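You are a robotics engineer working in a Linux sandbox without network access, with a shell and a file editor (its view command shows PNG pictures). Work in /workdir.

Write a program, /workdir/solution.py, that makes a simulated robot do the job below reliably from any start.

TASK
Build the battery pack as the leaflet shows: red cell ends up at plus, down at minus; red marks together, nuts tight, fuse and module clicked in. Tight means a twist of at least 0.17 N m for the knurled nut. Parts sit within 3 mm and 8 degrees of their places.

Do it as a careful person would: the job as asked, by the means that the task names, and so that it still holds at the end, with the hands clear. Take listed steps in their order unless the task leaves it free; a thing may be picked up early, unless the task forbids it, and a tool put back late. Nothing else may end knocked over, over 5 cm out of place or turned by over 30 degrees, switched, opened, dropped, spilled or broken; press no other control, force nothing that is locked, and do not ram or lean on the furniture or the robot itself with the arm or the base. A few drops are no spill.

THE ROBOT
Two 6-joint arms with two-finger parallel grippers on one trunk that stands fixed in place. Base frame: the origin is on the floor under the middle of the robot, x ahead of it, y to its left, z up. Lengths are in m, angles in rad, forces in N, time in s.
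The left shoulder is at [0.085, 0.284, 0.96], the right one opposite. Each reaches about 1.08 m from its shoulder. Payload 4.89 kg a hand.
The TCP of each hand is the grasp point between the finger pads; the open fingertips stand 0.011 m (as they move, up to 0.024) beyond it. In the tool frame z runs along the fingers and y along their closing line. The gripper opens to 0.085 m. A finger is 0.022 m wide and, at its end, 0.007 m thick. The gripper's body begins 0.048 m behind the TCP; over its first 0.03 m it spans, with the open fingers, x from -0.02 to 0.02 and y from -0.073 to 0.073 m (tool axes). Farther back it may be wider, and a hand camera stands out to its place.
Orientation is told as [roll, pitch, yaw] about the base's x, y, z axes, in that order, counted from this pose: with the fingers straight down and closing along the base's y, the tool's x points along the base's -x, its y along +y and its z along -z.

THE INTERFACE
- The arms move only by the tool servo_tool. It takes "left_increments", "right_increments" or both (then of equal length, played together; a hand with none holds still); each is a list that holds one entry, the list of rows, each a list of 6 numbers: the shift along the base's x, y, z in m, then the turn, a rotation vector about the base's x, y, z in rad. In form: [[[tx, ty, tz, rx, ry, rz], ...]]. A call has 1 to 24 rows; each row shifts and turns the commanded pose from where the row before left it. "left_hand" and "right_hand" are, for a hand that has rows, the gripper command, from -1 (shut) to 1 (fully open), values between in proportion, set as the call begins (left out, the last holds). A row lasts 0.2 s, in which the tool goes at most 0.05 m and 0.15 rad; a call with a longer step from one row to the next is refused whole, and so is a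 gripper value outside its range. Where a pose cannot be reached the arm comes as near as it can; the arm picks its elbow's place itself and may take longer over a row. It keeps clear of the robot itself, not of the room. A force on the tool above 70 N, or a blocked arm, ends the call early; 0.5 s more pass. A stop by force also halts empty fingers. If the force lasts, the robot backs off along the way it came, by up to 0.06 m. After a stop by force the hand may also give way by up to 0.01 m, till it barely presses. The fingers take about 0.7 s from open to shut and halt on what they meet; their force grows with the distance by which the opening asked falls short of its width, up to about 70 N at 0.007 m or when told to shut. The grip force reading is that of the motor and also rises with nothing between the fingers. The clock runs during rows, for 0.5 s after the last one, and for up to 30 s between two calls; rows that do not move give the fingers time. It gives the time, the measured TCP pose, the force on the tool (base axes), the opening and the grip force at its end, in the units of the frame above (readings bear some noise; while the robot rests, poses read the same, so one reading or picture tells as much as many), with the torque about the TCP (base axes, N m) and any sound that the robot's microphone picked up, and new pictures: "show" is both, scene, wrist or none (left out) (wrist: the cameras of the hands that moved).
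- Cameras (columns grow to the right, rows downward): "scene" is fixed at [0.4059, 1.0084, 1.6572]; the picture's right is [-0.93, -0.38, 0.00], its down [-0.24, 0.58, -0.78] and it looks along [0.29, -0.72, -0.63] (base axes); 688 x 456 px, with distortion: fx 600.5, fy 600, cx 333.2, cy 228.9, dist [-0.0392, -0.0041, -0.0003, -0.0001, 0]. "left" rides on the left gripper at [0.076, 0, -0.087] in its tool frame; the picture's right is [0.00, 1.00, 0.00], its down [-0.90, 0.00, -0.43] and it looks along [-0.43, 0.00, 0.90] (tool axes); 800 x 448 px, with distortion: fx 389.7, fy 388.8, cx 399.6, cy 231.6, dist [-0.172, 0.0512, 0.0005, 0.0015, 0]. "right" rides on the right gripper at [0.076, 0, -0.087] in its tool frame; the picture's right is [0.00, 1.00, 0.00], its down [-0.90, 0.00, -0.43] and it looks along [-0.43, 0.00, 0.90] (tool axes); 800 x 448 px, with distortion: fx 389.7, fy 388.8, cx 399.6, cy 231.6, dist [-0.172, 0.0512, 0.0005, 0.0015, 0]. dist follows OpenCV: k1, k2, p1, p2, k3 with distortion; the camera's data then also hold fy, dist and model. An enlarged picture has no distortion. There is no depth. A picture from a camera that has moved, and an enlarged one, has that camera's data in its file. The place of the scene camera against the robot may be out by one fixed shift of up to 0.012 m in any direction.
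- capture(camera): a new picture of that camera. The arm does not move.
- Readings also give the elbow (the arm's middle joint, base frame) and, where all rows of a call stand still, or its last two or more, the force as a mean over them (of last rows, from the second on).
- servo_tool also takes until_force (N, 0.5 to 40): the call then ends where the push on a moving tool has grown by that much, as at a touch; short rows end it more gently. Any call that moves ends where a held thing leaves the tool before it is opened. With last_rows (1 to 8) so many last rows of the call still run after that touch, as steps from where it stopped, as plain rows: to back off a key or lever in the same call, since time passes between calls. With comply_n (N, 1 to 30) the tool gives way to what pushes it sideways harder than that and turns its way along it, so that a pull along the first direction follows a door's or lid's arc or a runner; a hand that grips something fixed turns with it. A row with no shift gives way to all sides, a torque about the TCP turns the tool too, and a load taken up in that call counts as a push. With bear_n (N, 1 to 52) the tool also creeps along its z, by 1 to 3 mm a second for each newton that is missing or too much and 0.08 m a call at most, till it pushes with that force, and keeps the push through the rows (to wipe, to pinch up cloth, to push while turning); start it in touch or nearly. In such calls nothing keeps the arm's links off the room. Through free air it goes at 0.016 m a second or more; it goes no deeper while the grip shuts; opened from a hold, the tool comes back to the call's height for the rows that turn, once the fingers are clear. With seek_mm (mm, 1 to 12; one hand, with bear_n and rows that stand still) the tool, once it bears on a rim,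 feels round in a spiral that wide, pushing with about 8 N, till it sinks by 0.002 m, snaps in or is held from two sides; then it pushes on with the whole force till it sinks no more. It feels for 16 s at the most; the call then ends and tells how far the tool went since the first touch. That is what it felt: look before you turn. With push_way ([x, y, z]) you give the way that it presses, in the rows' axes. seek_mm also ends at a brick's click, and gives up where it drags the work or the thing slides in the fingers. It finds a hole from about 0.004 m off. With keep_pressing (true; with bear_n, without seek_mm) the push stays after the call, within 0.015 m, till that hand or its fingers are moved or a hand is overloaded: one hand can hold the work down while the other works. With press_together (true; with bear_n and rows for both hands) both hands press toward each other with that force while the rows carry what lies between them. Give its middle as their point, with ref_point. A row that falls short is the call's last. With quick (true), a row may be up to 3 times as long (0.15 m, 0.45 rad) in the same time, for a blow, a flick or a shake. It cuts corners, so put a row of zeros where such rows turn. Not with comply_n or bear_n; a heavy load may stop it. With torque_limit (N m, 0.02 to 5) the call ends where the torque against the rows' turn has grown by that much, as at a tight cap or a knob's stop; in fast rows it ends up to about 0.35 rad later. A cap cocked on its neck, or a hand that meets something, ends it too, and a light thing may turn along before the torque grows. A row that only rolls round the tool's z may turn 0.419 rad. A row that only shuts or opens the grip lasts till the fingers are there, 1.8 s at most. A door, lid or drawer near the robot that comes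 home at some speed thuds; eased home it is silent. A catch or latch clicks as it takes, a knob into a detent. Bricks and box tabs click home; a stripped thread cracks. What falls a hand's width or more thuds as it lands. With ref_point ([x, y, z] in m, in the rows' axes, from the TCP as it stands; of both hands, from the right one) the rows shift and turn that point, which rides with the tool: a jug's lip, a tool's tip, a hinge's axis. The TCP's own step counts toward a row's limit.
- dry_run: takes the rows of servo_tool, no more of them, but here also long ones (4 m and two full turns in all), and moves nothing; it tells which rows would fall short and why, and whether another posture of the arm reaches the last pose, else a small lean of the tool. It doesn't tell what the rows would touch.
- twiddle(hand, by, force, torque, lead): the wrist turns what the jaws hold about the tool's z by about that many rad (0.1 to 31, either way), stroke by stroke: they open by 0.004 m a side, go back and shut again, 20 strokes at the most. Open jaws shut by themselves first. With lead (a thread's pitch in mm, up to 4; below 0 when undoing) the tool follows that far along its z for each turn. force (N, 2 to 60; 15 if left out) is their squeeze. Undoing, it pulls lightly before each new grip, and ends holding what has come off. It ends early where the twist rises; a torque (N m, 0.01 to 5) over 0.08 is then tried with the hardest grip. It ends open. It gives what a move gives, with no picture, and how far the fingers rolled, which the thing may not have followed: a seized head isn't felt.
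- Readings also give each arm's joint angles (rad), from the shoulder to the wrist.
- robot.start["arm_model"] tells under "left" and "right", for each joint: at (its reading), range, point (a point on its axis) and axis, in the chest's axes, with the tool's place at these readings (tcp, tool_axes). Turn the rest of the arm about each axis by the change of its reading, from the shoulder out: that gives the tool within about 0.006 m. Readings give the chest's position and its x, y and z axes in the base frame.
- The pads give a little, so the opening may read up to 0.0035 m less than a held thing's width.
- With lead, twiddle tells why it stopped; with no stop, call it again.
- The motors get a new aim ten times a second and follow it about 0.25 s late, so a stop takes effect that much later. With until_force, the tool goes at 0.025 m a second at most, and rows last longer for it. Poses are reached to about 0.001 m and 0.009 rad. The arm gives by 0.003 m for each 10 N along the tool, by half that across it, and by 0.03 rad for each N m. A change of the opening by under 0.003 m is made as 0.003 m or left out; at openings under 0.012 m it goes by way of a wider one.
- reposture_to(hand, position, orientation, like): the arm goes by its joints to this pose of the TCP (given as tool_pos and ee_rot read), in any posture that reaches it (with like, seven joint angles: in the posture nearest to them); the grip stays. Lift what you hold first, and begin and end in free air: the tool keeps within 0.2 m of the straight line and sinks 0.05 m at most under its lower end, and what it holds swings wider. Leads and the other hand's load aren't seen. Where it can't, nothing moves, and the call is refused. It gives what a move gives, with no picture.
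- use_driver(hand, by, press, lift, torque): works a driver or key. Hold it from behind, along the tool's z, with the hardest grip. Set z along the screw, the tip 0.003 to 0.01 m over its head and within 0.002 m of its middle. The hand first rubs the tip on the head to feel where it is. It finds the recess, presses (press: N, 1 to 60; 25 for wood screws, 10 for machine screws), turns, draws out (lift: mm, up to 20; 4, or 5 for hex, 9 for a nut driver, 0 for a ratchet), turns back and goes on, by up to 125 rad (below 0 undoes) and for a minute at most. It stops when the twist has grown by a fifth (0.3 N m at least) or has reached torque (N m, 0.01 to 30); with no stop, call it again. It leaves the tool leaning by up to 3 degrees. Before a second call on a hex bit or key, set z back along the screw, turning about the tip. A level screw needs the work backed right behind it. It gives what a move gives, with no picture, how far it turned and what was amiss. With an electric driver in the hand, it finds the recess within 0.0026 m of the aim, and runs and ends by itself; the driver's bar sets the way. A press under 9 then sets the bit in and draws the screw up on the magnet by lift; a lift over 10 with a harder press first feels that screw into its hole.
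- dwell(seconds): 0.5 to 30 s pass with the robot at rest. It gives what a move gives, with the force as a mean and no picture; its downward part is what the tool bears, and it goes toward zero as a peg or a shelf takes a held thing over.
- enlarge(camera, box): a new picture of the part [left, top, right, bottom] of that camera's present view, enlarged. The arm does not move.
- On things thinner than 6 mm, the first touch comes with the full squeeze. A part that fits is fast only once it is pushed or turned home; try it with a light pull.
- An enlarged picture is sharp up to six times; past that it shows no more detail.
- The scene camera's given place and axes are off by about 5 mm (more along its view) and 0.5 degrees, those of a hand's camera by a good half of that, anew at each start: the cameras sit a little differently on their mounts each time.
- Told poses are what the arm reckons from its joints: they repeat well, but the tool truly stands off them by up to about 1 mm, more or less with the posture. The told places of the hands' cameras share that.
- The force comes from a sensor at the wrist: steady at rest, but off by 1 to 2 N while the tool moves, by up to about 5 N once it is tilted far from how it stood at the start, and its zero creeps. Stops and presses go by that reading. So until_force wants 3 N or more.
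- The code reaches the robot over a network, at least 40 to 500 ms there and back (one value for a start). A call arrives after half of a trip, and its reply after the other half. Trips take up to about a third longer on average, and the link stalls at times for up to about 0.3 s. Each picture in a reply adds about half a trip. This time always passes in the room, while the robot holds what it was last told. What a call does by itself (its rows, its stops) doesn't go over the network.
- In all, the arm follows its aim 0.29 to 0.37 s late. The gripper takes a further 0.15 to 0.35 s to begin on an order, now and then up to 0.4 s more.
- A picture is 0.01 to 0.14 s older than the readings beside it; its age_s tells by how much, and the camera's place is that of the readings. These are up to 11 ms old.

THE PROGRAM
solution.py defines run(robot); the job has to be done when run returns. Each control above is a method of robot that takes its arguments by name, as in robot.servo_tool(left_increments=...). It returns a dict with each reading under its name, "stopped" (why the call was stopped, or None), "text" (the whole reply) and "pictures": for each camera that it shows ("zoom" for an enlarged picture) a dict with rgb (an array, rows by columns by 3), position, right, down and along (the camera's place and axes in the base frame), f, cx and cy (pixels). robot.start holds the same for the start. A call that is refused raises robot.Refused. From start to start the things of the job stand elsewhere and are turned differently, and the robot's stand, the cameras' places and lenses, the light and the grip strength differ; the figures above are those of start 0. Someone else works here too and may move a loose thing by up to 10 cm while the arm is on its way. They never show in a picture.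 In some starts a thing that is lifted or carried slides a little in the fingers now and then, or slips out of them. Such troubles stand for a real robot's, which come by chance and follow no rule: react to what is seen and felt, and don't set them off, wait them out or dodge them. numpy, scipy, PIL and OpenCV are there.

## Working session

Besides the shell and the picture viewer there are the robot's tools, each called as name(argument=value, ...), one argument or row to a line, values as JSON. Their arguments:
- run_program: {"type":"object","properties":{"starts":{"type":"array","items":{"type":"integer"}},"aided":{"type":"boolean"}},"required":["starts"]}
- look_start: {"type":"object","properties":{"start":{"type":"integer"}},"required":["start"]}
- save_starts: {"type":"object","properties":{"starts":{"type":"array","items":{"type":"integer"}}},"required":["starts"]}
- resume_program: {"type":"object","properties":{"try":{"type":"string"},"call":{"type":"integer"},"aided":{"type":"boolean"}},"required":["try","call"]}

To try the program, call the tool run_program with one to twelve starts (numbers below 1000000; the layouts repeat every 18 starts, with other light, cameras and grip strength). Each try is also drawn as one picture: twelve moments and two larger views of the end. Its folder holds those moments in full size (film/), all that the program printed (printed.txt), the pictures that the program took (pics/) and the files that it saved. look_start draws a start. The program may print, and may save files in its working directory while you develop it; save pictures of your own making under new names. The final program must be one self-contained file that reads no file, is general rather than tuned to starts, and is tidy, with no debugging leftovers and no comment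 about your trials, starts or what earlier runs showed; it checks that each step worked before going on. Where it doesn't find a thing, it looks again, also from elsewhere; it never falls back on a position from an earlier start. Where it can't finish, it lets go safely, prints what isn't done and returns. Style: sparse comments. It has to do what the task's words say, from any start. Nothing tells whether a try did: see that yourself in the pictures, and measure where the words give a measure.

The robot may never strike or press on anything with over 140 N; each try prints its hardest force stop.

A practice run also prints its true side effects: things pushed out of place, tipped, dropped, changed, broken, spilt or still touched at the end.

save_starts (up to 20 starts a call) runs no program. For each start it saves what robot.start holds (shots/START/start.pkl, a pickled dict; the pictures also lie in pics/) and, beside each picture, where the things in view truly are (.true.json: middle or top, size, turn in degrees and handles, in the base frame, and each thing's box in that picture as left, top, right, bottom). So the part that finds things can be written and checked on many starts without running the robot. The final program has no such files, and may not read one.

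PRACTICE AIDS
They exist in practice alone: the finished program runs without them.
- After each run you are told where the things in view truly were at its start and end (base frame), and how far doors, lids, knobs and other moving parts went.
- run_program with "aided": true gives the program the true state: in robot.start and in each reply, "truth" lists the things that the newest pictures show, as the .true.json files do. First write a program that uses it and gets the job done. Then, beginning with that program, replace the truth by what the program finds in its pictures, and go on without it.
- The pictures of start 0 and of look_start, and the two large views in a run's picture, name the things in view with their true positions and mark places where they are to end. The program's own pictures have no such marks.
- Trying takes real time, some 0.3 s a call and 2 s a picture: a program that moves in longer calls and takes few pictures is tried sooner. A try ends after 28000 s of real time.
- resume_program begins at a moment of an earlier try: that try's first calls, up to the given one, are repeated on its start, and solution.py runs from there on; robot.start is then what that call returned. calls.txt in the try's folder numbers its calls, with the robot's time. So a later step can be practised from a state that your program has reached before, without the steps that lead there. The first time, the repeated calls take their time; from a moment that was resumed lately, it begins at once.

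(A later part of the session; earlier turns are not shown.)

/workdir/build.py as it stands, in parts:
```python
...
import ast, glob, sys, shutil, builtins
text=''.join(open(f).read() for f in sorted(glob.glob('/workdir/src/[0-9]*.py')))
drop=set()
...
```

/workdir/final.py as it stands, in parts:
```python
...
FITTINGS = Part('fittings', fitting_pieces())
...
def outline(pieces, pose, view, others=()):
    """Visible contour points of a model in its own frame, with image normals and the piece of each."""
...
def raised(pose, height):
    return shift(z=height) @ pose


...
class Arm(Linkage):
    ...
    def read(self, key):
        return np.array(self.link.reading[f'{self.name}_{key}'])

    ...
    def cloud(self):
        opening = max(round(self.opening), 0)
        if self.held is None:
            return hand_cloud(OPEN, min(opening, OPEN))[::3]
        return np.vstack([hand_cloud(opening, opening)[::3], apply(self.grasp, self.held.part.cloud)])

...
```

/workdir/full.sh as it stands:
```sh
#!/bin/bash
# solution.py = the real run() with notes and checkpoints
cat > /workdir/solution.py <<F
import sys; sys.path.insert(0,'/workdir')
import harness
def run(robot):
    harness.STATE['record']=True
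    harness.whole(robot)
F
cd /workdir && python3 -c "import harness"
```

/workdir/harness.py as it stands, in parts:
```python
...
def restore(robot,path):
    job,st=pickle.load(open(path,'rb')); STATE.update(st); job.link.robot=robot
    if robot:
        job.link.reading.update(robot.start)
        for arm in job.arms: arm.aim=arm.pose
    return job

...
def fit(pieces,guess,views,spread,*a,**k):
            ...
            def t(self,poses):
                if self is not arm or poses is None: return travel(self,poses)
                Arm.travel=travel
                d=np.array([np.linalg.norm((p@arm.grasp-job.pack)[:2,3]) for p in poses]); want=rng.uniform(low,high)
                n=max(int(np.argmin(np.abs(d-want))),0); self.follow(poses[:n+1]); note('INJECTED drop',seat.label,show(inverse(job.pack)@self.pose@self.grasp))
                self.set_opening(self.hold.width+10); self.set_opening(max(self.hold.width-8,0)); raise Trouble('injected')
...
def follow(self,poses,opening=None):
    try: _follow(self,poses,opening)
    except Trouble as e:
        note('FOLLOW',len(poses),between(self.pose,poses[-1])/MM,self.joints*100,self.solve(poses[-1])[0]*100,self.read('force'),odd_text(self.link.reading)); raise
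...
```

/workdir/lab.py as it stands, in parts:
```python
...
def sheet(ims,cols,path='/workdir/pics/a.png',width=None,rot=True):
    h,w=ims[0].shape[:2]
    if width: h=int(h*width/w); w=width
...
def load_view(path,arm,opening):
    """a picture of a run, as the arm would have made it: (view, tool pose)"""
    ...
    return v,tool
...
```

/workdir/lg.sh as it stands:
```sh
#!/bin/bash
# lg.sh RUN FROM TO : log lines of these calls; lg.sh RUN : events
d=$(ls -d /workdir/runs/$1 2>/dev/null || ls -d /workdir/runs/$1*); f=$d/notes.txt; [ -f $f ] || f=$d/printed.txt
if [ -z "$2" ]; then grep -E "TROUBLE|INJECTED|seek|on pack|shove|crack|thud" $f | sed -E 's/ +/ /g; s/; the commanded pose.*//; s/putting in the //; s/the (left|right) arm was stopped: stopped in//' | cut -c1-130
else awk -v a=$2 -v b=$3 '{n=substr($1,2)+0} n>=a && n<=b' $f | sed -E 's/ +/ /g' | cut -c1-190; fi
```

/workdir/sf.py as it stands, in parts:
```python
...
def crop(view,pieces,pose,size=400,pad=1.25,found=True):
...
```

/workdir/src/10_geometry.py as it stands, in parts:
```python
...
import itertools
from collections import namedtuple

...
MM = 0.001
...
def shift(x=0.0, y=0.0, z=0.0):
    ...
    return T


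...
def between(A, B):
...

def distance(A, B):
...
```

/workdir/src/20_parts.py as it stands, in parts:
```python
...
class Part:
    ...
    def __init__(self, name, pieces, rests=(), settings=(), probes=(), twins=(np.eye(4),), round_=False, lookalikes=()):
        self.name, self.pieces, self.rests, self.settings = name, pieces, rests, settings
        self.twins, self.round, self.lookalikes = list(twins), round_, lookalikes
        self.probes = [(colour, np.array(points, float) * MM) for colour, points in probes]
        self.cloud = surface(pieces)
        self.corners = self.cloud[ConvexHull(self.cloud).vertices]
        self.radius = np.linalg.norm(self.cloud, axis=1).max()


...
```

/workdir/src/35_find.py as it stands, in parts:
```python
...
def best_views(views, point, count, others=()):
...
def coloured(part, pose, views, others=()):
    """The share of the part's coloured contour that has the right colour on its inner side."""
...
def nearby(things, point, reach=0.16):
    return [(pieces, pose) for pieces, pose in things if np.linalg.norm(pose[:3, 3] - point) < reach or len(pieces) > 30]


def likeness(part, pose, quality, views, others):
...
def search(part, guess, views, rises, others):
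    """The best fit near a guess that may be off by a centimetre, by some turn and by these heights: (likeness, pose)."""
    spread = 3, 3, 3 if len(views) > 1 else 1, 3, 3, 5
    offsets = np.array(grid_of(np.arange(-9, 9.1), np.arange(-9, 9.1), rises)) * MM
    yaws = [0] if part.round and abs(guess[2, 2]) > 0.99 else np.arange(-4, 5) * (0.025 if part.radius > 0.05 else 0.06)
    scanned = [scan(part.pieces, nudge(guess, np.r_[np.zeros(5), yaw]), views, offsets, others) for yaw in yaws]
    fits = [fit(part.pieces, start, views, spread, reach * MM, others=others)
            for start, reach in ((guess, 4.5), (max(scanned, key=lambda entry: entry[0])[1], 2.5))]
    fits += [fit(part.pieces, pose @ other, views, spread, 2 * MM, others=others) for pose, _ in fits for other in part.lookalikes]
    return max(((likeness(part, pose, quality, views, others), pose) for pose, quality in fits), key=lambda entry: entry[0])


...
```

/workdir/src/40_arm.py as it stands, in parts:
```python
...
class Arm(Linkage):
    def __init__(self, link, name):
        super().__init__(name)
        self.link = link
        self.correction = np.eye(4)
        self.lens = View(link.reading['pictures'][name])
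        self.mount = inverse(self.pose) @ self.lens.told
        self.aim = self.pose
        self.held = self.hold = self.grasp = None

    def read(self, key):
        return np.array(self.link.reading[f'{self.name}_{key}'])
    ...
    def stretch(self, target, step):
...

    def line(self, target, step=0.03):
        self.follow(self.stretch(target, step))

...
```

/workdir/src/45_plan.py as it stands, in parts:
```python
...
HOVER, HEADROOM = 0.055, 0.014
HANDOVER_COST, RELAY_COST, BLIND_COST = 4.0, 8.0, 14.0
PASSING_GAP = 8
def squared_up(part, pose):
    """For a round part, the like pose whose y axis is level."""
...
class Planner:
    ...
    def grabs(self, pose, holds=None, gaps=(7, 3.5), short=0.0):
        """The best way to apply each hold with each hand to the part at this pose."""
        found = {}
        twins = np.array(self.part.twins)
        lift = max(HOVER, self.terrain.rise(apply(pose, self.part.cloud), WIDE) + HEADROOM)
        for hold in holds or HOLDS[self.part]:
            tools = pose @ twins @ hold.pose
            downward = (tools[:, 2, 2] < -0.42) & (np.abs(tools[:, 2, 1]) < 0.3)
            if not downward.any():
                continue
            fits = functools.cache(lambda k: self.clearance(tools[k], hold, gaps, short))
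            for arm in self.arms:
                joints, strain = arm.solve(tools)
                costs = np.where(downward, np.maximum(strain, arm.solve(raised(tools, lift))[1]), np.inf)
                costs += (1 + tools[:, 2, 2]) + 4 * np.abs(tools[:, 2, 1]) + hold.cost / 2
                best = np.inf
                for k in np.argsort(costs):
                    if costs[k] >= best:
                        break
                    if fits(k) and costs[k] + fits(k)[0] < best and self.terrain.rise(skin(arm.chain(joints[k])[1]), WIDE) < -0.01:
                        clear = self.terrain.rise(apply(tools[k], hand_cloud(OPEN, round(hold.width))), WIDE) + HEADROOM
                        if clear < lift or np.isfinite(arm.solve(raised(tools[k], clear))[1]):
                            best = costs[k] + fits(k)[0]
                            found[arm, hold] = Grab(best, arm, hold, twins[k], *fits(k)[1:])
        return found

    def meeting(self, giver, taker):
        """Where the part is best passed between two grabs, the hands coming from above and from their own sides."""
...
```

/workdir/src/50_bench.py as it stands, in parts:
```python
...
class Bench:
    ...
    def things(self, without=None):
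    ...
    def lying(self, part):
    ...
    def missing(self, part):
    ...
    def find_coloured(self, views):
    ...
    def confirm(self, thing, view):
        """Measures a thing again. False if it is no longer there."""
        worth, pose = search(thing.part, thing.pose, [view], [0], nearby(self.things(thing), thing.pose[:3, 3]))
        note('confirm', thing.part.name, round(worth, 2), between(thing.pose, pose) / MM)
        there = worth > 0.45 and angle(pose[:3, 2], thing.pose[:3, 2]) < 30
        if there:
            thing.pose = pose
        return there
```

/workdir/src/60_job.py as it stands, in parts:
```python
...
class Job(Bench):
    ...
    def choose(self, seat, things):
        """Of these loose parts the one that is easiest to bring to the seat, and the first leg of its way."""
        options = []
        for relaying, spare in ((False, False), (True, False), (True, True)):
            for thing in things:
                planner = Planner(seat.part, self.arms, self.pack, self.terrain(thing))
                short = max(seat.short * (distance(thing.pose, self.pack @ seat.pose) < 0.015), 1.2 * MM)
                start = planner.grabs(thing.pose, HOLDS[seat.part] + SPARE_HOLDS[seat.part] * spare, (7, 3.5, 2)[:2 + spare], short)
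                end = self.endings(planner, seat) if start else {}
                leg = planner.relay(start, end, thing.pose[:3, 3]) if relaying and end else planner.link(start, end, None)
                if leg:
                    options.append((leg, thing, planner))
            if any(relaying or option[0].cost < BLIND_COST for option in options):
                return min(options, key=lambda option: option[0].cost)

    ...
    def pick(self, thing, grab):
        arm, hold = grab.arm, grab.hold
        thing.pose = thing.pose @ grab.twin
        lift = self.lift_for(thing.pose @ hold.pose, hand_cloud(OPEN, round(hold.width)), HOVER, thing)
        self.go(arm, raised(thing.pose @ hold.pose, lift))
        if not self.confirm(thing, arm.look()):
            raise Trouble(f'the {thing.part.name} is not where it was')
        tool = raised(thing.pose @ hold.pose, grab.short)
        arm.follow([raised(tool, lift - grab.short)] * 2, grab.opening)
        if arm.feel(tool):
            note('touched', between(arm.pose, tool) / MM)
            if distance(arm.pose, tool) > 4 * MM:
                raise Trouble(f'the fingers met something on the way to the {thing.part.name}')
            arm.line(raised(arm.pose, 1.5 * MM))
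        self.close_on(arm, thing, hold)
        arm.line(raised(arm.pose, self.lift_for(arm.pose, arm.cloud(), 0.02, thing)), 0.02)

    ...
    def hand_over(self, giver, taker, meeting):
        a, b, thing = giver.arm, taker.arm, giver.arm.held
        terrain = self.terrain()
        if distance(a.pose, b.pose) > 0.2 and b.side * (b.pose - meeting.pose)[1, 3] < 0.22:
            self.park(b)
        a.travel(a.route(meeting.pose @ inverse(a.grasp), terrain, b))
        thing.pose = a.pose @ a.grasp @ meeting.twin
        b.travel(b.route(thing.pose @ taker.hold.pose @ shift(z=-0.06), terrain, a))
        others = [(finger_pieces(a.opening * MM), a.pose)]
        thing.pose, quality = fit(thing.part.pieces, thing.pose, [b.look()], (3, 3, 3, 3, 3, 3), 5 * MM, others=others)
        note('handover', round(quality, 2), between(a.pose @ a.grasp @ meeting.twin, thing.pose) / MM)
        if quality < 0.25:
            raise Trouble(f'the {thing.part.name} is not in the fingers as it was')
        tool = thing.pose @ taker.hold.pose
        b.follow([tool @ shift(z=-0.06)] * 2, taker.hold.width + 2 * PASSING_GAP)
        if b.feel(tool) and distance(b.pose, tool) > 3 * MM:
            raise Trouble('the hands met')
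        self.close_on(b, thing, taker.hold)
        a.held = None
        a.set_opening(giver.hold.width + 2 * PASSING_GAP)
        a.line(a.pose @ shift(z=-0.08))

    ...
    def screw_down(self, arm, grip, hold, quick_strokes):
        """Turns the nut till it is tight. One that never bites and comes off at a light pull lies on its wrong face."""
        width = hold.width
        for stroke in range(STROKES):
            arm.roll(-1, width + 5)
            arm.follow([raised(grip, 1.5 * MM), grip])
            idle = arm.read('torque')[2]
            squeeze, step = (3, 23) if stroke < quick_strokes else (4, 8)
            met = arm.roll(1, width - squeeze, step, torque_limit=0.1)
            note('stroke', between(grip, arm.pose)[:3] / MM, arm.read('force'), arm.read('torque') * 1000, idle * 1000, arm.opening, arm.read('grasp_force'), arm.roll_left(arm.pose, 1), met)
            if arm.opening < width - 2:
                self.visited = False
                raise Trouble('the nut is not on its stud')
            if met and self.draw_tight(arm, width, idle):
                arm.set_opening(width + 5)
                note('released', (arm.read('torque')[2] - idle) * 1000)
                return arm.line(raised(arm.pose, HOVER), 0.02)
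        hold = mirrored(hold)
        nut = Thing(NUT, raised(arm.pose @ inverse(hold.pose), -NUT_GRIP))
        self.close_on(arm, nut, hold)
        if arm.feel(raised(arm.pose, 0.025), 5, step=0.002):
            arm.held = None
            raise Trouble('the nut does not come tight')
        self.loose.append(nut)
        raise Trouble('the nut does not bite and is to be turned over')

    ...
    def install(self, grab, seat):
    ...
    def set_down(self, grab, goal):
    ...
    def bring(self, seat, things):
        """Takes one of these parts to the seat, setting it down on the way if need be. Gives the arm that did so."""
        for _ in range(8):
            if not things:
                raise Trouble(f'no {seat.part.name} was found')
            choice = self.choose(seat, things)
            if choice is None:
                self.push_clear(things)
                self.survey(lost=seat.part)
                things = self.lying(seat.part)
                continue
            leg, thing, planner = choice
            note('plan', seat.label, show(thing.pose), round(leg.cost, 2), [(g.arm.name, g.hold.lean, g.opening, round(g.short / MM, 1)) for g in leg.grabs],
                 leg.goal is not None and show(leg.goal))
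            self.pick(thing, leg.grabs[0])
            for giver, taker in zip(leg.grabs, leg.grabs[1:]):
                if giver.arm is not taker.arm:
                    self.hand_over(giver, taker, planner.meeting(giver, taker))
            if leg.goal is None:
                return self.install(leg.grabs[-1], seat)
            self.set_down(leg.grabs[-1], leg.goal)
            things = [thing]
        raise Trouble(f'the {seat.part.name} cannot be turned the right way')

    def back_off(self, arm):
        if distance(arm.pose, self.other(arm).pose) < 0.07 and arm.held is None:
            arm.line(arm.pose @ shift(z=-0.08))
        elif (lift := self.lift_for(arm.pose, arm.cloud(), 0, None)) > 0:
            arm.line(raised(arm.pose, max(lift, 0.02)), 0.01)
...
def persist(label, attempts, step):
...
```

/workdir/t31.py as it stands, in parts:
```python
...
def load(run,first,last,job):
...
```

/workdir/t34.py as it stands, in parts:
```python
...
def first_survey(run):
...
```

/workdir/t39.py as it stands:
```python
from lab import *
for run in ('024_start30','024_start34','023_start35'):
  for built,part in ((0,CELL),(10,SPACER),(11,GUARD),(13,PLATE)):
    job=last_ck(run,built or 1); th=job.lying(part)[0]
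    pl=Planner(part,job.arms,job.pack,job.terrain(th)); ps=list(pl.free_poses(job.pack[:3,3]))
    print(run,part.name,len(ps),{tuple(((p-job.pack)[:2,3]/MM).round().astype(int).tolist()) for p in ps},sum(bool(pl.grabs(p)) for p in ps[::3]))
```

```bash
cd /workdir && python3 - <<'E'
def sub(f,a,b,n=1):
    p='/workdir/src/'+f; t=open(p).read(); assert t.count(a)>=1,(f,a); assert n!=1 or t.count(a)==1,(f,a,t.count(a)); open(p,'w').write(t.replace(a,b))
sub('20_parts.py',"        self.corners = self.cloud[ConvexHull(self.cloud).vertices]\n","")
sub('60_job.py','''        options = []
        for relaying''','''        options = []
        for thing in things:
            thing.pose = squared_up(thing.part, thing.pose)
        for relaying''')
E
python3 t39.py | cut -c1-140; python3 build.py; cat solution.py | head -5
```

```text
024_start30 cell 70 {(130, 0), (120, 90), (70, 160), (130, -70), (100, 230)} 22
024_start30 spacer 40 {(130, -10), (110, 250), (120, 110), (90, 180)} 14
024_start30 guard 48 {(130, -10), (110, 250), (120, 110), (90, 180)} 14
024_start30 plate 26 {(130, -10), (110, 250), (120, 110), (90, 180)} 8
024_start34 cell 70 {(130, 0), (120, 90), (70, 160), (70, 240), (-90, -100)} 20
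024_start34 spacer 46 {(130, 10), (120, 110), (90, 180), (130, -60), (110, 250)} 8
024_start34 guard 60 {(130, 10), (120, 110), (90, 180), (130, -60), (110, 250)} 4
024_start34 plate 30 {(130, 10), (110, 250), (120, 110), (90, 180)} 7
023_start35 cell 70 {(70, 280), (130, 0), (120, 90), (120, 160), (70, 210)} 24
023_start35 spacer 52 {(130, -10), (90, 180), (90, 250), (130, 310), (120, 110)} 18
023_start35 guard 60 {(130, -10), (90, 180), (90, 250), (130, 310), (120, 110)} 16
023_start35 plate 30 {(130, -10), (90, 180), (90, 250), (130, 310), (120, 110)} 10
undefined: set()
never used: {'row'}
unused in proposals {'row'}
2000 lines; longest 159
import sys; sys.path.insert(0,'/workdir')
from harness import *
def run(robot):
    job=restore(robot,'/workdir/runs/024_start30/ck435.pkl')
    try:
```

resume_program(
  try="024_start30",
  call=435,
)

```text
start 30: the program ran to its end; ended at 1967 s after 467 calls; force stops 0; side effects: none; picture: runs/026_start30/film.png
truly, at the start (base frame, m): battery cell middle [0.609, 0.301, 0.785], turned 136.0 degrees; battery cell middle [0.65, 0.235, 0.785], turned -90.0 degrees; battery cell middle [0.608, 0.215, 0.785], turned 135.0 degrees; battery cell middle [0.612, 0.095, 0.785], turned -133.0 degrees; battery cell middle [0.675, 0.3, 0.785], turned -68.0 degrees; battery cell middle [0.71, 0.235, 0.785], turned -65.0 degrees; battery cell middle [0.748, 0.18, 0.785], turned 103.0 degrees; battery cell middle [0.749, 0.131, 0.785], turned 71.0 degrees; nylon sleeve middle [0.627, 0.003, 0.763], turned 155.0 degrees; side guard middle [0.861, -0.195, 0.788], turned -90.0 degrees; nylon sleeve middle [0.835, 0.261, 0.763], turned 30.0 degrees; side guard middle [0.861, -0.325, 0.788], turned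 -90.0 degrees; cell spacer middle [0.785, -0.26, 0.768], turned -90.0 degrees; contact plate middle [0.668, -0.26, 0.768], turned -90.0 degrees; knurled nut middle [0.834, 0.3, 0.756], turned 118.0 degrees; knurled nut middle [0.733, 0.378, 0.746], turned -106.0 degrees
truly, at the end (base frame, m): battery cell middle [0.757, -0.069, 0.789], turned 13.0 degrees; battery cell middle [0.801, -0.043, 0.789], turned 165.0 degrees; battery cell middle [0.801, -0.069, 0.789], turned -4.0 degrees; battery cell middle [0.758, 0.01, 0.789], turned -141.0 degrees; battery cell middle [0.802, 0.009, 0.789], turned 11.0 degrees; nylon sleeve middle [0.781, 0.039, 0.791], turned 155.0 degrees; side guard middle [0.74, -0.029, 0.789], turned -90.0 degrees; nylon sleeve middle [0.779, -0.097, 0.791], turned 27.0 degrees; side guard middle [0.82, -0.03, 0.789], turned 89.0 degrees; cell spacer middle [0.779, -0.029, 0.814], turned -90.0 degrees; contact plate middle [0.779, -0.03, 0.834], turned -91.0 degrees; knurled nut middle [0.78, 0.038, 0.835], turned -14.0 degrees; knurled nut middle [0.779, -0.098, 0.835], turned 172.0 degrees; blade fuse middle [0.734, 0.269, 0.755], turned -145.0 degrees; balance module middle [0.622, -0.149, 0.756], turned -112.0 degrees; cell holder middle [0.78, -0.03, 0.793], turned -90.0 degrees
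While putting in the nut at y 68: the nut does not bite and is to be turned over.
While putting in the nut at y -68: servo_tool was refused: row 1 steps farther than a row can; nothing moved.
While putting in the fuse: the fuse is not where it was.
While putting in the fuse: the fuse is not where it was.
While putting in the fuse: the fuse is not where it was.
While putting in the fuse: the fuse is not where it was.
While putting in the fuse: the fuse is not where it was.
While putting in the fuse: the fuse is not where it was.
While putting in the fuse: the fuse is not where it was.
While putting in the fuse: the fuse is not where it was.
While putting in the fuse: the fuse is not where it was.
While putting in the fuse: the fuse is not where it was.
```

```bash
cd /workdir && ./lg.sh 026_start30 435 760 | grep -v -E " stroke|twist|pack " | cut -c1-230
```

```text
[435 1001s] plan nut at y 68 0.7326,0.3787,0.7450/0/0 0.21 ((left 0 37 0.00) (left 0 29 0.00)) False
[437 1005s] confirm nut 0.66 [ 0.4 0.2 0. -1.2 1.5 -0.6]
[440 1013s] closed 22.40 59.6 [-0.7 -0.4 0.1]
[444 1022s] regard 0.81 [ 0.4 -1. -0.1 -0.8 -0.5 0. ]
[448 1029s] regard 0.88 [-0. -0.4 -0.2 1. -1.5 0. ]
[448 1029s] aligned [0.1 0.2 0.6 1.2 1.6 0.1]
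[449 1032s] sunk 5.30 [-0.2 -0.1 5.2 -1.2 -1.6 -0.1] [-0.3 0.1 1.6] [ 0.4 -0.6 0. ]
[485 1158s] closed 22.40 58.7 [-0.6 -0.6 0.3]
[486 1162s] TROUBLE putting in the nut at y 68 the nut does not bite and is to be turned over
[493 1178s] seated 0.08 0.08 [ 0. -0. 7.7 0.1 0.1 0. ]
[495 1183s] seated 0.08 0.08 [ 0. 0. -1.1 -0.1 -0. -0. ]
[498 1191s] seated 0.07 0.07 [-0. -0. 1.2 0. -0.1 0. ]
[501 1199s] seated 0.14 0.14 [ 0. -0. -1.2 -0. 0.1 -0. ]
[522 1228s] spot nut 0.81 0.6912,0.0716,0.7544/1/-0
[522 1228s] spot nut 0.79 0.8340,0.3011,0.7553/3/0
[522 1228s] survey ((fuse 0.7372,0.2660,0.7541/90/125) (module 0.6315,-0.1526,0.7552/90/157) (nut 0.6912,0.0716,0.7544/179/-0) (nut 0.8340,0.3011,0.7553/3/0))
[522 1228s] plan nut at y 68 0.8340,0.3011,0.7553/3/-142 0.23 ((left 0 37 0.00) (left 0 29 0.00)) False
[524 1236s] confirm nut 0.73 [ 0.4 -0.8 -0. -1.1 1.8 -0.2]
[527 1244s] closed 22.40 59.0 [-0.3 -0.2 0.7]
[530 1249s] regard 0.85 [ 0.3 -1.9 -0.1 25.6 -34.2 0.4]
[532 1252s] regard 0.78 [-0. 0.5 0. 0.6 0.6 -0. ]
[534 1256s] aligned [ 0.7 -0.4 0.2 1.4 -1.2 -4.2]
[535 1258s] sunk 5.30 [ 0.1 0.4 5.5 -0.2 2.8 4.2] [-0.7 -0.2 0.9] [ 1.3 -0.4 -0.2]
[565 1344s] released -10.00
[567 1346s] seated 0.74 0.74 [ 0. -0. 0.2 1.3 -0.2 -0. ]
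[567 1346s] CHECKPOINT 
[567 1346s] plan nut at y -68 0.6912,0.0716,0.7544/180/0 18.90 ((right 45 37 0.30) (right 45 37 0.00)) 0.7201,-0.3292,0.7608/90/90
[570 1357s] confirm nut 0.53 [ 1.5 0.8 0.1 -1. -0.1 0.3]
[573 1366s] closed 22.80 60.0 [-0.3 -3.5 -0.5]
[577 1375s] regard 0.63 [-1.2 0.9 0. 0. 0.7 -0. ]
[579 1380s] set down [-0.1 0.3 -1.8 -0.7 0.1 -2.2]
[582 1383s] confirm nut 0.47 [ 2.2 -1. 0. -0.1 0.1 238.3]
[582 1383s] plan nut at y -68 0.7222,-0.3299,0.7590/90/104 9.65 ((right 45 37 1.10) (right 45 37 0.00)) 0.6501,-0.3391,0.7553/0/0
[585 1394s] confirm nut 0.55 [ 8. 2.3 -0. -1.7 -0.2 -180.2]
[585 1394s] FOLLOW 2 [ 11.6 3. -0. 1.1 0.2 -178.4] [ 22.2 73.5 162.1 237. 236. -159. ] [ 21.8 78.2 146.4 208.5 234.6 -134.3] [ 0.8 -1.3 0.4] taken
[585 1394s] TROUBLE putting in the nut at y -68 servo_tool was refused: row 1 steps farther than a row can; nothing moved
[607 1427s] spot nut 0.45 0.7268,-0.3306,0.7584/93/88
[607 1427s] spot nut 0.42 0.5849,0.4603,0.7546/89/180
[607 1427s] spot sleeve 0.47 0.6420,-0.2961,0.7543/90/180
[607 1427s] spot sleeve 0.42 0.6419,-0.2231,0.7572/90/-179
[607 1427s] spot nut 0.40 0.6972,-0.3015,0.7651/90/89
[607 1427s] spot nut 0.39 0.6970,-0.2168,0.7618/90/90
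[607 1427s] spot sleeve 0.35 0.5980,0.3449,0.7445/90/90
[607 1427s] spot nut 0.36 0.5850,0.5073,0.7550/89/180
[607 1427s] spot sleeve 0.35 0.5984,0.3403,0.7547/89/90
[607 1427s] spot sleeve 0.39 0.5982,0.3422,0.7477/90/90
[611 1446s] close sleeve 0.36 0.6436,-0.3029,0.7576/90/180
[615 1453s] close nut 0.56 0.7268,-0.3275,0.7641/90/89
[615 1453s] survey ((fuse 0.7373,0.2658,0.7540/90/125) (module 0.6317,-0.1526,0.7554/90/159) (nut 0.7268,-0.3275,0.7641/90/89))
[615 1453s] plan nut at y -68 0.7268,-0.3275,0.7641/90/89 9.58 ((right 45 37 0.00) (right 45 37 0.00)) 0.6601,-0.3391,0.7553/0/0
[617 1462s] confirm nut 0.61 [ 0.1 0.9 -0. -3. -0. 0.5]
[620 1469s] closed 22.10 59.1 [ 1.2 -0.5 1.9]
[623 1476s] regard 0.83 [ 1.3 -0. 0.2 0. -0.7 -0. ]
[625 1481s] set down [ 0.2 0.1 1. 2.3 -0. 2.4]
[628 1484s] confirm nut 0.55 [ 0.1 -0.3 0.1 -2.3 -0.8 0.5]
[628 1484s] plan nut at y -68 0.6604,-0.3393,0.7564/0/0 0.23 ((right 0 37 0.00) (right 0 29 0.60)) False
[630 1487s] confirm nut 0.59 [ 2.6 -0.9 -0. 0.3 -2. -0.3]
[633 1495s] closed 22.80 59.7 [ 0.4 -2.4 1.2]
[636 1502s] regard 0.85 [ -3. -1. 0.6 -0.4 -78.2 0. ]
[640 1509s] regard 0.85 [-0. 0.4 -0.1 0.2 -1.5 0. ]
[642 1513s] aligned [ 0.2 0.3 -0.2 1.6 -2.2 -4.2]
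[643 1514s] sunk 5.30 [-0.3 -0.5 5.9 -1.8 0.2 4.2] [ 0.2 -2.5 4.4] [2.6 0.1 0. ]
[680 1612s] released -10.00
[682 1613s] seated 0.61 0.61 [ 0. -0. 0. 0.2 -0.2 -0. ]
[682 1613s] CHECKPOINT 
[682 1613s] plan fuse 0.7373,0.2658,0.7540/90/125 19.30 ((left 45 36 1.20) (left 45 43 0.00)) 0.8404,0.1808,0.7543/90/90
[684 1619s] confirm fuse 0.59 [ -12.7 16.8 0.1 -1.5 -0.7 -3137.9]
[684 1619s] TROUBLE putting in the fuse the fuse is not where it was
[707 1652s] survey ((fuse 0.7371,0.2660,0.7540/90/125) (module 0.6315,-0.1522,0.7549/90/158))
[707 1652s] plan fuse 0.7371,0.2660,0.7540/90/125 19.30 ((left 45 36 1.10) (left 45 43 0.00)) 0.8404,0.1808,0.7543/90/90
[709 1660s] confirm fuse 0.62 [ -12.7 16.9 0.2 4.9 0.3 3140.3]
[709 1660s] TROUBLE putting in the fuse the fuse is not where it was
[731 1690s] survey ((fuse 0.7372,0.2660,0.7543/90/125) (module 0.6314,-0.1524,0.7550/90/157))
[731 1690s] plan fuse 0.7372,0.2660,0.7543/90/125 18.69 ((left 45 33 1.10) (left 45 43 0.00)) 0.8404,0.1808,0.7543/90/90
[733 1696s] confirm fuse 0.59 [ -12.6 16.6 0.1 -5.1 6.5 -3139.9]
[733 1696s] TROUBLE putting in the fuse the fuse is not where it was
[755 1726s] survey ((fuse 0.7371,0.2660,0.7541/90/125) (module 0.6314,-0.1526,0.7549/90/157))
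[755 1726s] plan fuse 0.7371,0.2660,0.7541/90/125 19.28 ((left 45 36 1.10) (left 45 43 0.00)) 0.8404,0.1908,0.7543/90/120
[757 1734s] confirm fuse 0.60 [ -12.6 16.5 0.1 3.3 3.6 -3138.7]
[757 1734s] TROUBLE putting in the fuse the fuse is not where it was
```

```bash
cd /workdir && ls runs/026_start30/pics | grep png | sed -n '50,110p' | tr '\n' ' '; cat > t40.py <<'E'
from lab import *
import sf
job=restore(None,'runs/026_start30/ck682.pkl'); th=job.lying(FUSE)[0]
fs=[f for f in sorted(glob.glob('runs/026_start30/pics/*_left.png'))]
out=[]
for f in fs:
    v,tool=load_view(f[:-4],job.arms[0],85.2)
    if distance(tool,th.pose)<.1 and len(out)<2:
        others=nearby(job.things(th),th.pose[:3,3]); print(f)
        for p in (th.pose,th.pose@FUSE.lookalikes[0]):
            pose,q=fit(FUSE.pieces,p,[v],(3,3,1,3,3,5),2*MM,others=others); print(q,coloured(FUSE,pose,[v],others),between(p,pose)/MM); out.append(sf.crop(v,FUSE.pieces,pose,500,2))
sheet(out,2)
E
python3 t40.py
```

```text
754_left.png 756_left.png 758_left.png 760_left.png 762_left.png 765_right.png 767_right.png 769_right.png 771_right.png 773_left.png 776_left.png 778_left.png 780_left.png 782_left.png 784_left.png 786_left.png 789_right.png 791_right.png 794_right.png 796_right.png 798_left.png 801_left.png 803_left.png 805_left.png 807_left.png 809_left.png 811_left.png 814_right.png 816_right.png 818_right.png 820_right.png 822_left.png 825_left.png 827_left.png 829_left.png 831_left.png 833_left.png 835_left.png 838_right.png 840_right.png 842_right.png 844_right.png 846_left.png 850_left.png 852_left.png 854_left.png 856_left.png 858_left.png 860_left.png 863_right.png 865_right.png 867_right.png 869_right.png 871_left.png 874_left.png 876_left.png 878_left.png 880_left.png 882_left.png 884_left.png 887_right.png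 runs/026_start30/pics/748_left.png
0.5698997378349304 0.5428921568627451 [-0.4866 -0.3108  0.0433  0.7222  1.6204  3.0669]
0.4844582676887512 0.6971813725490197 [-0.4351 -0.4162  0.0155  0.7946  1.6774 -1.2543]
```

View /workdir/pics/a.png

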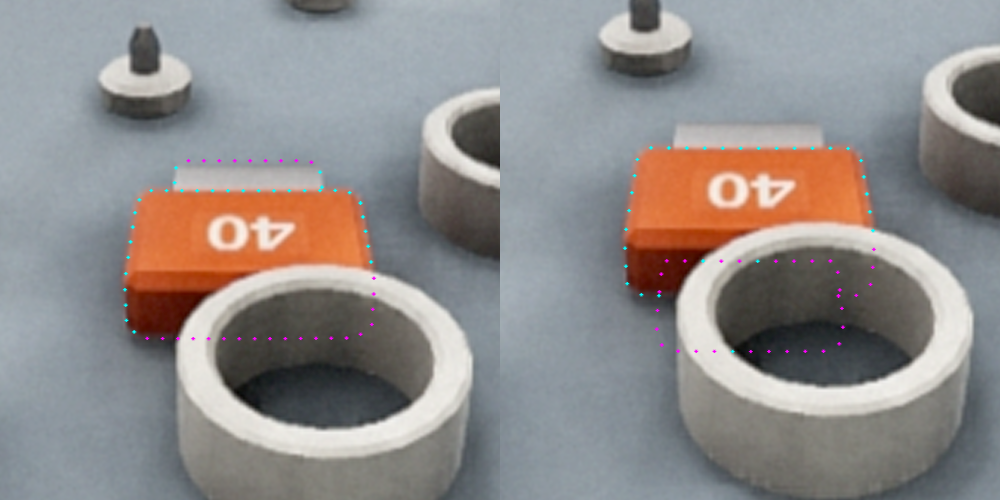

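```bash
cd /workdir && python3 - <<'E'
def sub(f,a,b,n=1):
    p='/workdir/src/'+f; t=open(p).read(); assert t.count(a)>=1,(f,a); assert n!=1 or t.count(a)==1,(f,a,t.count(a)); open(p,'w').write(t.replace(a,b))
sub('35_find.py',"or len(pieces) > 30]","or pieces is FITTINGS.pieces]")
sub('35_find.py','''    fits += [fit(part.pieces, pose @ other, views, spread, 2 * MM, others=others) for pose, _ in fits for other in part.lookalikes]
    return max(((likeness(part, pose, quality, views, others), pose) for pose, quality in fits), key=lambda entry: entry[0])''',
'''    turned = [fit(part.pieces, pose @ other, views, spread, 2 * MM, others=others) for pose, _ in fits for other in part.lookalikes]
    fits += [(pose, 0.9 * quality) for pose, quality in turned]
    return max(((likeness(part, pose, quality, views, others), pose) for pose, quality in fits), key=lambda entry: entry[0])''')
sub('40_arm.py','''    def line(self, target, step=0.03):
        self.follow(self.stretch(target, step))''','''    def line(self, target, step=0.03, opening=None):
        self.follow(self.stretch(target, step), opening)''')
sub('60_job.py',"arm.follow([raised(tool, lift - grab.short)] * 2, grab.opening)","arm.line(raised(tool, lift - grab.short), 0.01, grab.opening)")
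sub('60_job.py',"b.follow([tool @ shift(z=-0.06)] * 2, taker.hold.width + 2 * PASSING_GAP)","b.line(tool @ shift(z=-0.06), 0.01, taker.hold.width + 2 * PASSING_GAP)")
sub('50_bench.py',"there = worth > 0.45 and","there = worth > (0.45 if thing.part.probes else 0.35) and")
sub('40_arm.py',"        self.held = self.hold = self.grasp = None\n","        self.held = self.hold = self.grasp = None\n        self.mishaps = Counter()\n")
sub('10_geometry.py',"from collections import namedtuple","from collections import Counter, namedtuple")
sub('45_plan.py',"+ hold.cost / 2\n","+ hold.cost / 2 + MISHAP_COST * max(arm.mishaps[hold] - 1, 0)\n")
sub('45_plan.py',"HANDOVER_COST, RELAY_COST, BLIND_COST = 4.0, 8.0, 14.0","MISHAP_COST, HANDOVER_COST, RELAY_COST, BLIND_COST = 1.5, 4.0, 8.0, 14.0")
sub('60_job.py','''            self.pick(thing, leg.grabs[0])
            for giver, taker in zip(leg.grabs, leg.grabs[1:]):
                if giver.arm is not taker.arm:
                    self.hand_over(giver, taker, planner.meeting(giver, taker))
            if leg.goal is None:
                return self.install(leg.grabs[-1], seat)
            self.set_down(leg.grabs[-1], leg.goal)
            things = [thing]
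''','''            try:
                self.pick(thing, leg.grabs[0])
                for giver, taker in zip(leg.grabs, leg.grabs[1:]):
                    if giver.arm is not taker.arm:
                        self.hand_over(giver, taker, planner.meeting(giver, taker))
                if leg.goal is None:
                    return self.install(leg.grabs[-1], seat)
                self.set_down(leg.grabs[-1], leg.goal)
            except Trouble:
                for arm in self.arms:
                    arm.mishaps.update({grab.hold for grab in leg.grabs if grab.arm is arm})
                raise
            things = [thing]
''')
sub('60_job.py','''        self.visited = False
        persist(''','''        self.visited = False
        for arm in self.arms:
            arm.mishaps.clear()
        persist(''')
E
sed -i 's/    job,st=pickle.load(open(path,.rb.)); STATE.update(st); job.link.robot=robot/&\n    for arm in job.arms: arm.mishaps=Counter()/' harness.py; grep -n -A3 "^def restore" harness.py
python3 t40.py; python3 build.py; grep -n "\] \* 2" src/*.py
```

```text
34:def restore(robot,path):
35-    job,st=pickle.load(open(path,'rb')); STATE.update(st); job.link.robot=robot
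36-    for arm in job.arms: arm.mishaps=Counter()
37-    if robot:
runs/026_start30/pics/748_left.png
0.7899829745292664 0.8359266287160025 [-0.478  -0.3105  0.0403  0.5795  1.6049  3.0825]
0.8036180138587952 0.825998547567175 [-0.4655 -0.3879  0.0104 -0.1619  1.21   -0.6526]
undefined: set()
never used: {'row'}
unused in proposals {'row'}
2009 lines; longest 159
src/35_find.py:157:                pixels = view.project(apply(pose, points[index == i])) - normals[index == i] * 2 * MM / view.pixel_size(pose[:3, 3])
```

```bash
cd /workdir && python3 - <<'E'
def sub(f,a,b,n=1):
    p='/workdir/src/'+f; t=open(p).read(); assert t.count(a)>=1,(f,a); assert n!=1 or t.count(a)==1,(f,a,t.count(a)); open(p,'w').write(t.replace(a,b))
sub('35_find.py','''    turned = [fit(part.pieces, pose @ other, views, spread, 2 * MM, others=others) for pose, _ in fits for other in part.lookalikes]
    fits += [(pose, 0.9 * quality) for pose, quality in turned]
    return max(((likeness(part, pose, quality, views, others), pose) for pose, quality in fits), key=lambda entry: entry[0])''',
'''    fits += [fit(part.pieces, pose @ other, views, spread, 2 * MM, others=others) for pose, _ in fits for other in part.lookalikes]
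    shown = np.array([sum(len(outline(part.pieces, pose, view, others)[0]) for view in views) + 1 for pose, _ in fits])
    return max(((likeness(part, pose, quality * share, views, others), pose) for (pose, quality), share in zip(fits, shown / shown.max())),
               key=lambda entry: entry[0])''')
E
cat > t41.py <<'E'
"""margin between a plug and its lookalike in the surveys"""
from t34 import *
for s in sys.argv[1:]:
    if s.isdigit():
        views,pack,truth=pickle.load(open(f'data/s{s}.pkl','rb')); job=Bench.__new__(Bench); job.pack=pack; job.arms=[]; job.loose=[]; job.built=[]
    else: job,views=first_survey(s)
    job.find_coloured(views); out=[]
    for th in job.lying(FUSE)+job.lying(MODULE):
        part=th.part; others=nearby(job.things(th),th.pose[:3,3]); vs=best_views(views,th.pose[:3,3],3,others); r=[]
        for p in (th.pose,th.pose@part.lookalikes[0]):
            pose,q=fit(part.pieces,p,vs,(3,3,3,3,3,5),2*MM,others=others); r.append((q,sum(len(outline(part.pieces,pose,v,others)[0]) for v in vs),coloured(part,pose,vs,others)))
        m=max(x[1] for x in r); out.append((part.name,[round(float(np.sqrt(q*n/m*c)),2) for q,n,c in r]))
    print(s,[p.name for p in KIT if p.probes and job.missing(p)],out,flush=True)
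E
(python3 t41.py 024_start30 024_start31 024_start34 024_start32 024_start29 0 17 &  python3 t41.py 2 3 5 6 8 12 13 16; wait)
```

```text
024_start30 [] [('fuse', [0.92, 0.71]), ('module', [0.89, 0.77])]
2 [] [('fuse', [0.91, 0.76]), ('module', [0.91, 0.66])]
024_start31 [] [('fuse', [0.88, 0.67]), ('module', [0.89, 0.63])]
3 [] [('fuse', [0.76, 0.62]), ('module', [0.93, 0.7])]
5 [] [('fuse', [0.82, 0.74]), ('module', [0.88, 0.61])]
024_start34 [] [('fuse', [0.73, 0.56]), ('module', [0.82, 0.72])]
6 [] [('fuse', [0.87, 0.66]), ('module', [0.84, 0.6])]
024_start32 [] [('fuse', [0.88, 0.72]), ('module', [0.83, 0.69])]
8 [] [('fuse', [0.88, 0.82]), ('module', [0.72, 0.57])]
024_start29 [] [('fuse', [0.96, 0.81]), ('module', [0.86, 0.6])]
12 [] [('fuse', [0.94, 0.72]), ('module', [0.89, 0.79])]
0 [] [('fuse', [0.91, 0.71]), ('module', [0.85, 0.59])]
13 [] [('fuse', [0.95, 0.76]), ('module', [0.89, 0.67])]
17 [] [('fuse', [0.9, 0.83]), ('module', [0.83, 0.55])]
16 [] [('fuse', [0.74, 0.56]), ('module', [0.8, 0.72])]
```

```bash
cd /workdir
./full.sh
```

```text
(no output)
```

run_program(
  starts=[48,57,37,38,43],
)

```text
start 48: the program ran to its end; ended at 1549 s after 660 calls; force stops 0; side effects: none; picture: runs/027_start48/film.png
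truly, at the start (base frame, m): battery cell middle [0.609, 0.301, 0.785], turned 136.0 degrees; battery cell middle [0.65, 0.235, 0.785], turned -90.0 degrees; battery cell middle [0.608, 0.215, 0.785], turned 135.0 degrees; battery cell middle [0.612, 0.095, 0.785], turned -133.0 degrees; battery cell middle [0.675, 0.3, 0.785], turned -68.0 degrees; battery cell middle [0.71, 0.235, 0.785], turned -65.0 degrees; battery cell middle [0.748, 0.18, 0.785], turned 103.0 degrees; battery cell middle [0.749, 0.131, 0.785], turned 71.0 degrees; nylon sleeve middle [0.627, 0.003, 0.763], turned 155.0 degrees; side guard middle [0.861, -0.195, 0.788], turned -90.0 degrees; nylon sleeve middle [0.835, 0.261, 0.763], turned 30.0 degrees; side guard middle [0.861, -0.325, 0.788], turned -90.0 degrees; cell spacer middle [0.785, -0.26, 0.768], turned -90.0 degrees; contact plate middle [0.668, -0.26, 0.768], turned -90.0 degrees; knurled nut middle [0.834, 0.3, 0.756], turned 118.0 degrees; knurled nut middle [0.733, 0.378, 0.746], turned -106.0 degrees
truly, at the end (base frame, m): battery cell middle [0.758, -0.07, 0.789], turned 13.0 degrees; battery cell middle [0.802, -0.07, 0.789], turned -2.0 degrees; side guard middle [0.74, -0.03, 0.789], turned -90.0 degrees; nylon sleeve middle [0.781, -0.099, 0.791], turned 30.0 degrees; cell spacer middle [0.78, -0.031, 0.814], turned -90.0 degrees; contact plate middle [0.78, -0.031, 0.834], turned -90.0 degrees; knurled nut middle [0.78, 0.037, 0.835], turned 8.0 degrees; knurled nut middle [0.78, -0.099, 0.835], turned -3.0 degrees; blade fuse middle [0.78, -0.01, 0.849], turned 90.0 degrees; balance module middle [0.781, -0.05, 0.854], turned 90.0 degrees
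While putting in the nut at y 68: the nut does not bite and is to be turned over.
The battery pack is built.

start 57: the program ran to its end; ended at 1301 s after 597 calls; force stops 0; side effects: none; picture: runs/027_start57/film.png
truly, at the start (base frame, m): battery cell middle [0.656, 0.376, 0.785], turned 0.0 degrees; battery cell middle [0.7, 0.335, 0.785], turned -90.0 degrees; battery cell middle [0.7, 0.28, 0.785], turned -65.0 degrees; battery cell middle [0.721, 0.242, 0.785], turned 178.0 degrees; battery cell middle [0.771, 0.426, 0.785], turned -10.0 degrees; battery cell middle [0.76, 0.335, 0.785], turned -65.0 degrees; battery cell middle [0.76, 0.28, 0.785], turned -115.0 degrees; battery cell middle [0.759, 0.197, 0.785], turned -74.0 degrees; nylon sleeve middle [0.866, 0.358, 0.763], turned 37.0 degrees; side guard middle [0.911, -0.095, 0.788], turned -90.0 degrees; nylon sleeve middle [0.656, 0.17, 0.763], turned -146.0 degrees; side guard middle [0.911, -0.225, 0.788], turned -90.0 degrees; cell spacer middle [0.835, -0.16, 0.768], turned -90.0 degrees; contact plate middle [0.715, -0.128, 0.768], turned 99.0 degrees; knurled nut middle [0.882, 0.47, 0.751], turned 177.0 degrees; knurled nut middle [0.706, 0.156, 0.756], turned -162.0 degrees
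truly, at the end (base frame, m): battery cell middle [0.853, 0.03, 0.789], turned 164.0 degrees; battery cell middle [0.808, 0.03, 0.789], turned -120.0 degrees; nylon sleeve middle [0.831, 0.001, 0.791], turned 38.0 degrees; side guard middle [0.79, 0.07, 0.789], turned -90.0 degrees; cell spacer middle [0.831, 0.07, 0.814], turned -90.0 degrees; contact plate middle [0.83, 0.069, 0.834], turned -90.0 degrees; knurled nut middle [0.83, 0.002, 0.835], turned -16.0 degrees; knurled nut middle [0.83, 0.138, 0.835], turned 170.0 degrees; blade fuse middle [0.83, 0.091, 0.848], turned 91.0 degrees; balance module middle [0.83, 0.05, 0.854], turned 90.0 degrees
The battery pack is built.

start 37: the program ran to its end; ended at 1302 s after 628 calls; force stops 0; side effects: none; picture: runs/027_start37/film.png
truly, at the start (base frame, m): battery cell middle [0.65, 0.29, 0.785], turned -115.0 degrees; battery cell middle [0.65, 0.235, 0.785], turned -90.0 degrees; battery cell middle [0.65, 0.18, 0.785], turned -65.0 degrees; battery cell middle [0.661, 0.101, 0.785], turned 94.0 degrees; battery cell middle [0.69, 0.318, 0.785], turned 18.0 degrees; battery cell middle [0.742, 0.233, 0.785], turned 113.0 degrees; battery cell middle [0.698, 0.154, 0.785], turned 18.0 degrees; battery cell middle [0.701, 0.052, 0.785], turned -103.0 degrees; nylon sleeve middle [0.718, 0.104, 0.763], turned -92.0 degrees; side guard middle [0.861, -0.195, 0.788], turned -90.0 degrees; nylon sleeve middle [0.613, 0.311, 0.763], turned 61.0 degrees; side guard middle [0.861, -0.325, 0.788], turned -90.0 degrees; cell spacer middle [0.785, -0.26, 0.768], turned -90.0 degrees; contact plate middle [0.668, -0.26, 0.768], turned -90.0 degrees; knurled nut middle [0.659, 0.051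, 0.756], turned -125.0 degrees; knurled nut middle [0.607, 0.226, 0.756], turned 121.0 degrees
truly, at the end (base frame, m): battery cell middle [0.758, -0.042, 0.789], turned 170.0 degrees; battery cell middle [0.802, -0.016, 0.789], turned -180.0 degrees; battery cell middle [0.802, -0.043, 0.789], turned -21.0 degrees; battery cell middle [0.802, -0.068, 0.789], turned 132.0 degrees; battery cell middle [0.759, -0.017, 0.789], turned 88.0 degrees; battery cell middle [0.759, 0.01, 0.789], turned 38.0 degrees; battery cell middle [0.803, 0.01, 0.789], turned -42.0 degrees; battery cell middle [0.758, -0.069, 0.789], turned 148.0 degrees; nylon sleeve middle [0.78, -0.098, 0.791], turned -77.0 degrees; side guard middle [0.741, -0.029, 0.789], turned -90.0 degrees; side guard middle [0.82, -0.029, 0.789], turned 90.0 degrees; cell spacer middle [0.78, -0.03, 0.814], turned -90.0 degrees; contact plate middle [0.78, -0.03, 0.834], turned -90.0 degrees; knurled nut middle [0.781, -0.098, 0.835], turned 108.0 degrees; knurled nut middle [0.781, 0.038, 0.835], turned 24.0 degrees; blade fuse middle [0.78, -0.009, 0.848], turned 91.0 degrees
While putting in the fuse: the fuse is not where it was.
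While putting in the fuse: the fuse is not where it was.
While putting in the fuse: the fuse is not where it was.
The battery pack is built.

start 38: the program ran to its end; ended at 1431 s after 660 calls; force stops 0; side effects: none; picture: runs/027_start38/film.png
truly, at the start (base frame, m): battery cell middle [0.644, 0.228, 0.785], turned -25.0 degrees; battery cell middle [0.608, 0.167, 0.785], turned 22.0 degrees; battery cell middle [0.636, 0.05, 0.785], turned -148.0 degrees; battery cell middle [0.629, -0.006, 0.785], turned -61.0 degrees; battery cell middle [0.74, 0.184, 0.785], turned -148.0 degrees; battery cell middle [0.71, 0.135, 0.785], turned -65.0 degrees; battery cell middle [0.71, 0.08, 0.785], turned -115.0 degrees; battery cell middle [0.678, 0.025, 0.785], turned -13.0 degrees; nylon sleeve middle [0.809, 0.248, 0.763], turned 133.0 degrees; side guard middle [0.861, -0.295, 0.788], turned -90.0 degrees; nylon sleeve middle [0.615, -0.133, 0.763], turned -169.0 degrees; side guard middle [0.861, -0.425, 0.788], turned -90.0 degrees; cell spacer middle [0.792, -0.345, 0.768], turned 99.0 degrees; contact plate middle [0.654, -0.358, 0.768], turned -77.0 degrees; knurled nut middle [0.823, 0.192, 0.756], turned -75.0 degrees; knurled nut middle [0.614, 0.097, 0.756], turned 149.0 degrees
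truly, at the end (base frame, m): battery cell middle [0.801, -0.09, 0.789], turned 14.0 degrees; battery cell middle [0.757, -0.142, 0.789], turned 69.0 degrees; battery cell middle [0.757, -0.168, 0.789], turned 11.0 degrees; battery cell middle [0.801, -0.169, 0.789], turned 106.0 degrees; battery cell middle [0.757, -0.09, 0.789], turned 151.0 degrees; battery cell middle [0.757, -0.116, 0.789], turned 175.0 degrees; battery cell middle [0.801, -0.116, 0.789], turned -138.0 degrees; battery cell middle [0.802, -0.142, 0.789], turned 32.0 degrees; nylon sleeve middle [0.779, -0.197, 0.791], turned 164.0 degrees; side guard middle [0.82, -0.13, 0.789], turned 90.0 degrees; side guard middle [0.739, -0.129, 0.789], turned 90.0 degrees; cell spacer middle [0.779, -0.129, 0.814], turned -90.0 degrees; contact plate middle [0.779, -0.129, 0.834], turned -90.0 degrees; knurled nut middle [0.78, -0.197, 0.835], turned 177.0 degrees; knurled nut middle [0.78, -0.061, 0.835], turned 77.0 degrees; blade fuse middle [0.779, -0.108, 0.848], turned 92.0 degrees
While putting in the cell at x 22, y 39: the cell does not sit in its place.
While putting in the fuse: the fuse is not where it was.
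While putting in the fuse: the fuse is not where it was.
The battery pack is built.

start 43: the program ran to its end; ended at 860 s after 397 calls; force stops 0; side effects: pack guard1 is still touched; picture: runs/027_start43/film.png
truly, at the start (base frame, m): battery cell middle [0.722, 0.435, 0.75], turned -2.0 degrees; battery cell middle [0.7, 0.285, 0.785], turned -90.0 degrees; battery cell middle [0.664, 0.263, 0.785], turned -4.0 degrees; battery cell middle [0.658, 0.161, 0.785], turned -166.0 degrees; battery cell middle [0.76, 0.34, 0.785], turned -90.0 degrees; battery cell middle [0.76, 0.285, 0.785], turned -65.0 degrees; battery cell middle [0.76, 0.23, 0.785], turned -115.0 degrees; battery cell middle [0.76, 0.175, 0.785], turned -90.0 degrees; nylon sleeve middle [0.842, 0.364, 0.763], turned 110.0 degrees; side guard middle [0.911, -0.145, 0.788], turned -90.0 degrees; nylon sleeve middle [0.717, 0.245, 0.763], turned 161.0 degrees; side guard middle [0.911, -0.275, 0.788], turned -90.0 degrees; cell spacer middle [0.835, -0.21, 0.768], turned -90.0 degrees; contact plate middle [0.718, -0.21, 0.768], turned -90.0 degrees; knurled nut middle [0.657, 0.389, 0.756], turned -154.0 degrees; knurled nut middle [0.664, 0.021, 0.756], turned 83.0 degrees
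truly, at the end (base frame, m): battery cell middle [0.852, -0.019, 0.789], turned -139.0 degrees; battery cell middle [0.809, 0.007, 0.789], turned -165.0 degrees; battery cell middle [0.809, -0.019, 0.789], turned 159.0 degrees; battery cell middle [0.853, 0.007, 0.789], turned 121.0 degrees; battery cell middle [0.852, 0.033, 0.789], turned -175.0 degrees; battery cell middle [0.808, 0.033, 0.789], turned 169.0 degrees; battery cell middle [0.852, 0.06, 0.789], turned 166.0 degrees; battery cell middle [0.809, 0.059, 0.789], turned -150.0 degrees; nylon sleeve middle [0.831, 0.088, 0.791], turned 111.0 degrees; side guard middle [0.871, 0.02, 0.789], turned -90.0 degrees; nylon sleeve middle [0.83, -0.048, 0.791], turned 178.0 degrees; side guard middle [0.792, 0.02, 0.893], turned -90.0 degrees; cell spacer middle [0.831, 0.02, 0.814], turned 90.0 degrees; contact plate middle [0.718, -0.21, 0.768], turned -90.0 degrees; knurled nut middle [0.657, 0.389, 0.756], turned -154.0 degrees; knurled nut middle [0.664, 0.021, 0.756], turned 83.0 degrees
While putting in the cell at x -22, y -39: the left arm was stopped: stopped in row 3 (left hand): the held thing left the tool; the commanded pose is now the measured one.
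While putting in the sleeve at y -68: the fingers missed the sleeve.
While putting in the guard at x -40: the guard met something on its way down.
While putting in the guard at x -40: a pose is out of the right arm's reach.
While putting in the guard at x -40: a pose is out of the right arm's reach.
While putting in the guard at x -40: a pose is out of the right arm's reach.
While putting in the guard at x -40: a pose is out of the right arm's reach.
While putting in the guard at x -40: a pose is out of the right arm's reach.
While putting in the guard at x -40: a pose is out of the right arm's reach.
While putting in the guard at x -40: a pose is out of the right arm's reach.
While putting in the guard at x -40: a pose is out of the right arm's reach.
While putting in the guard at x -40: a pose is out of the right arm's reach.
While clearing the hands: a pose is out of the right arm's reach.
While clearing the hands: a pose is out of the right arm's reach.
While clearing the hands: a pose is out of the right arm's reach.
Gave up clearing the hands.
Not done: guard at x -40; contact plate; nut at y 68; nut at y -68; fuse; module.
```

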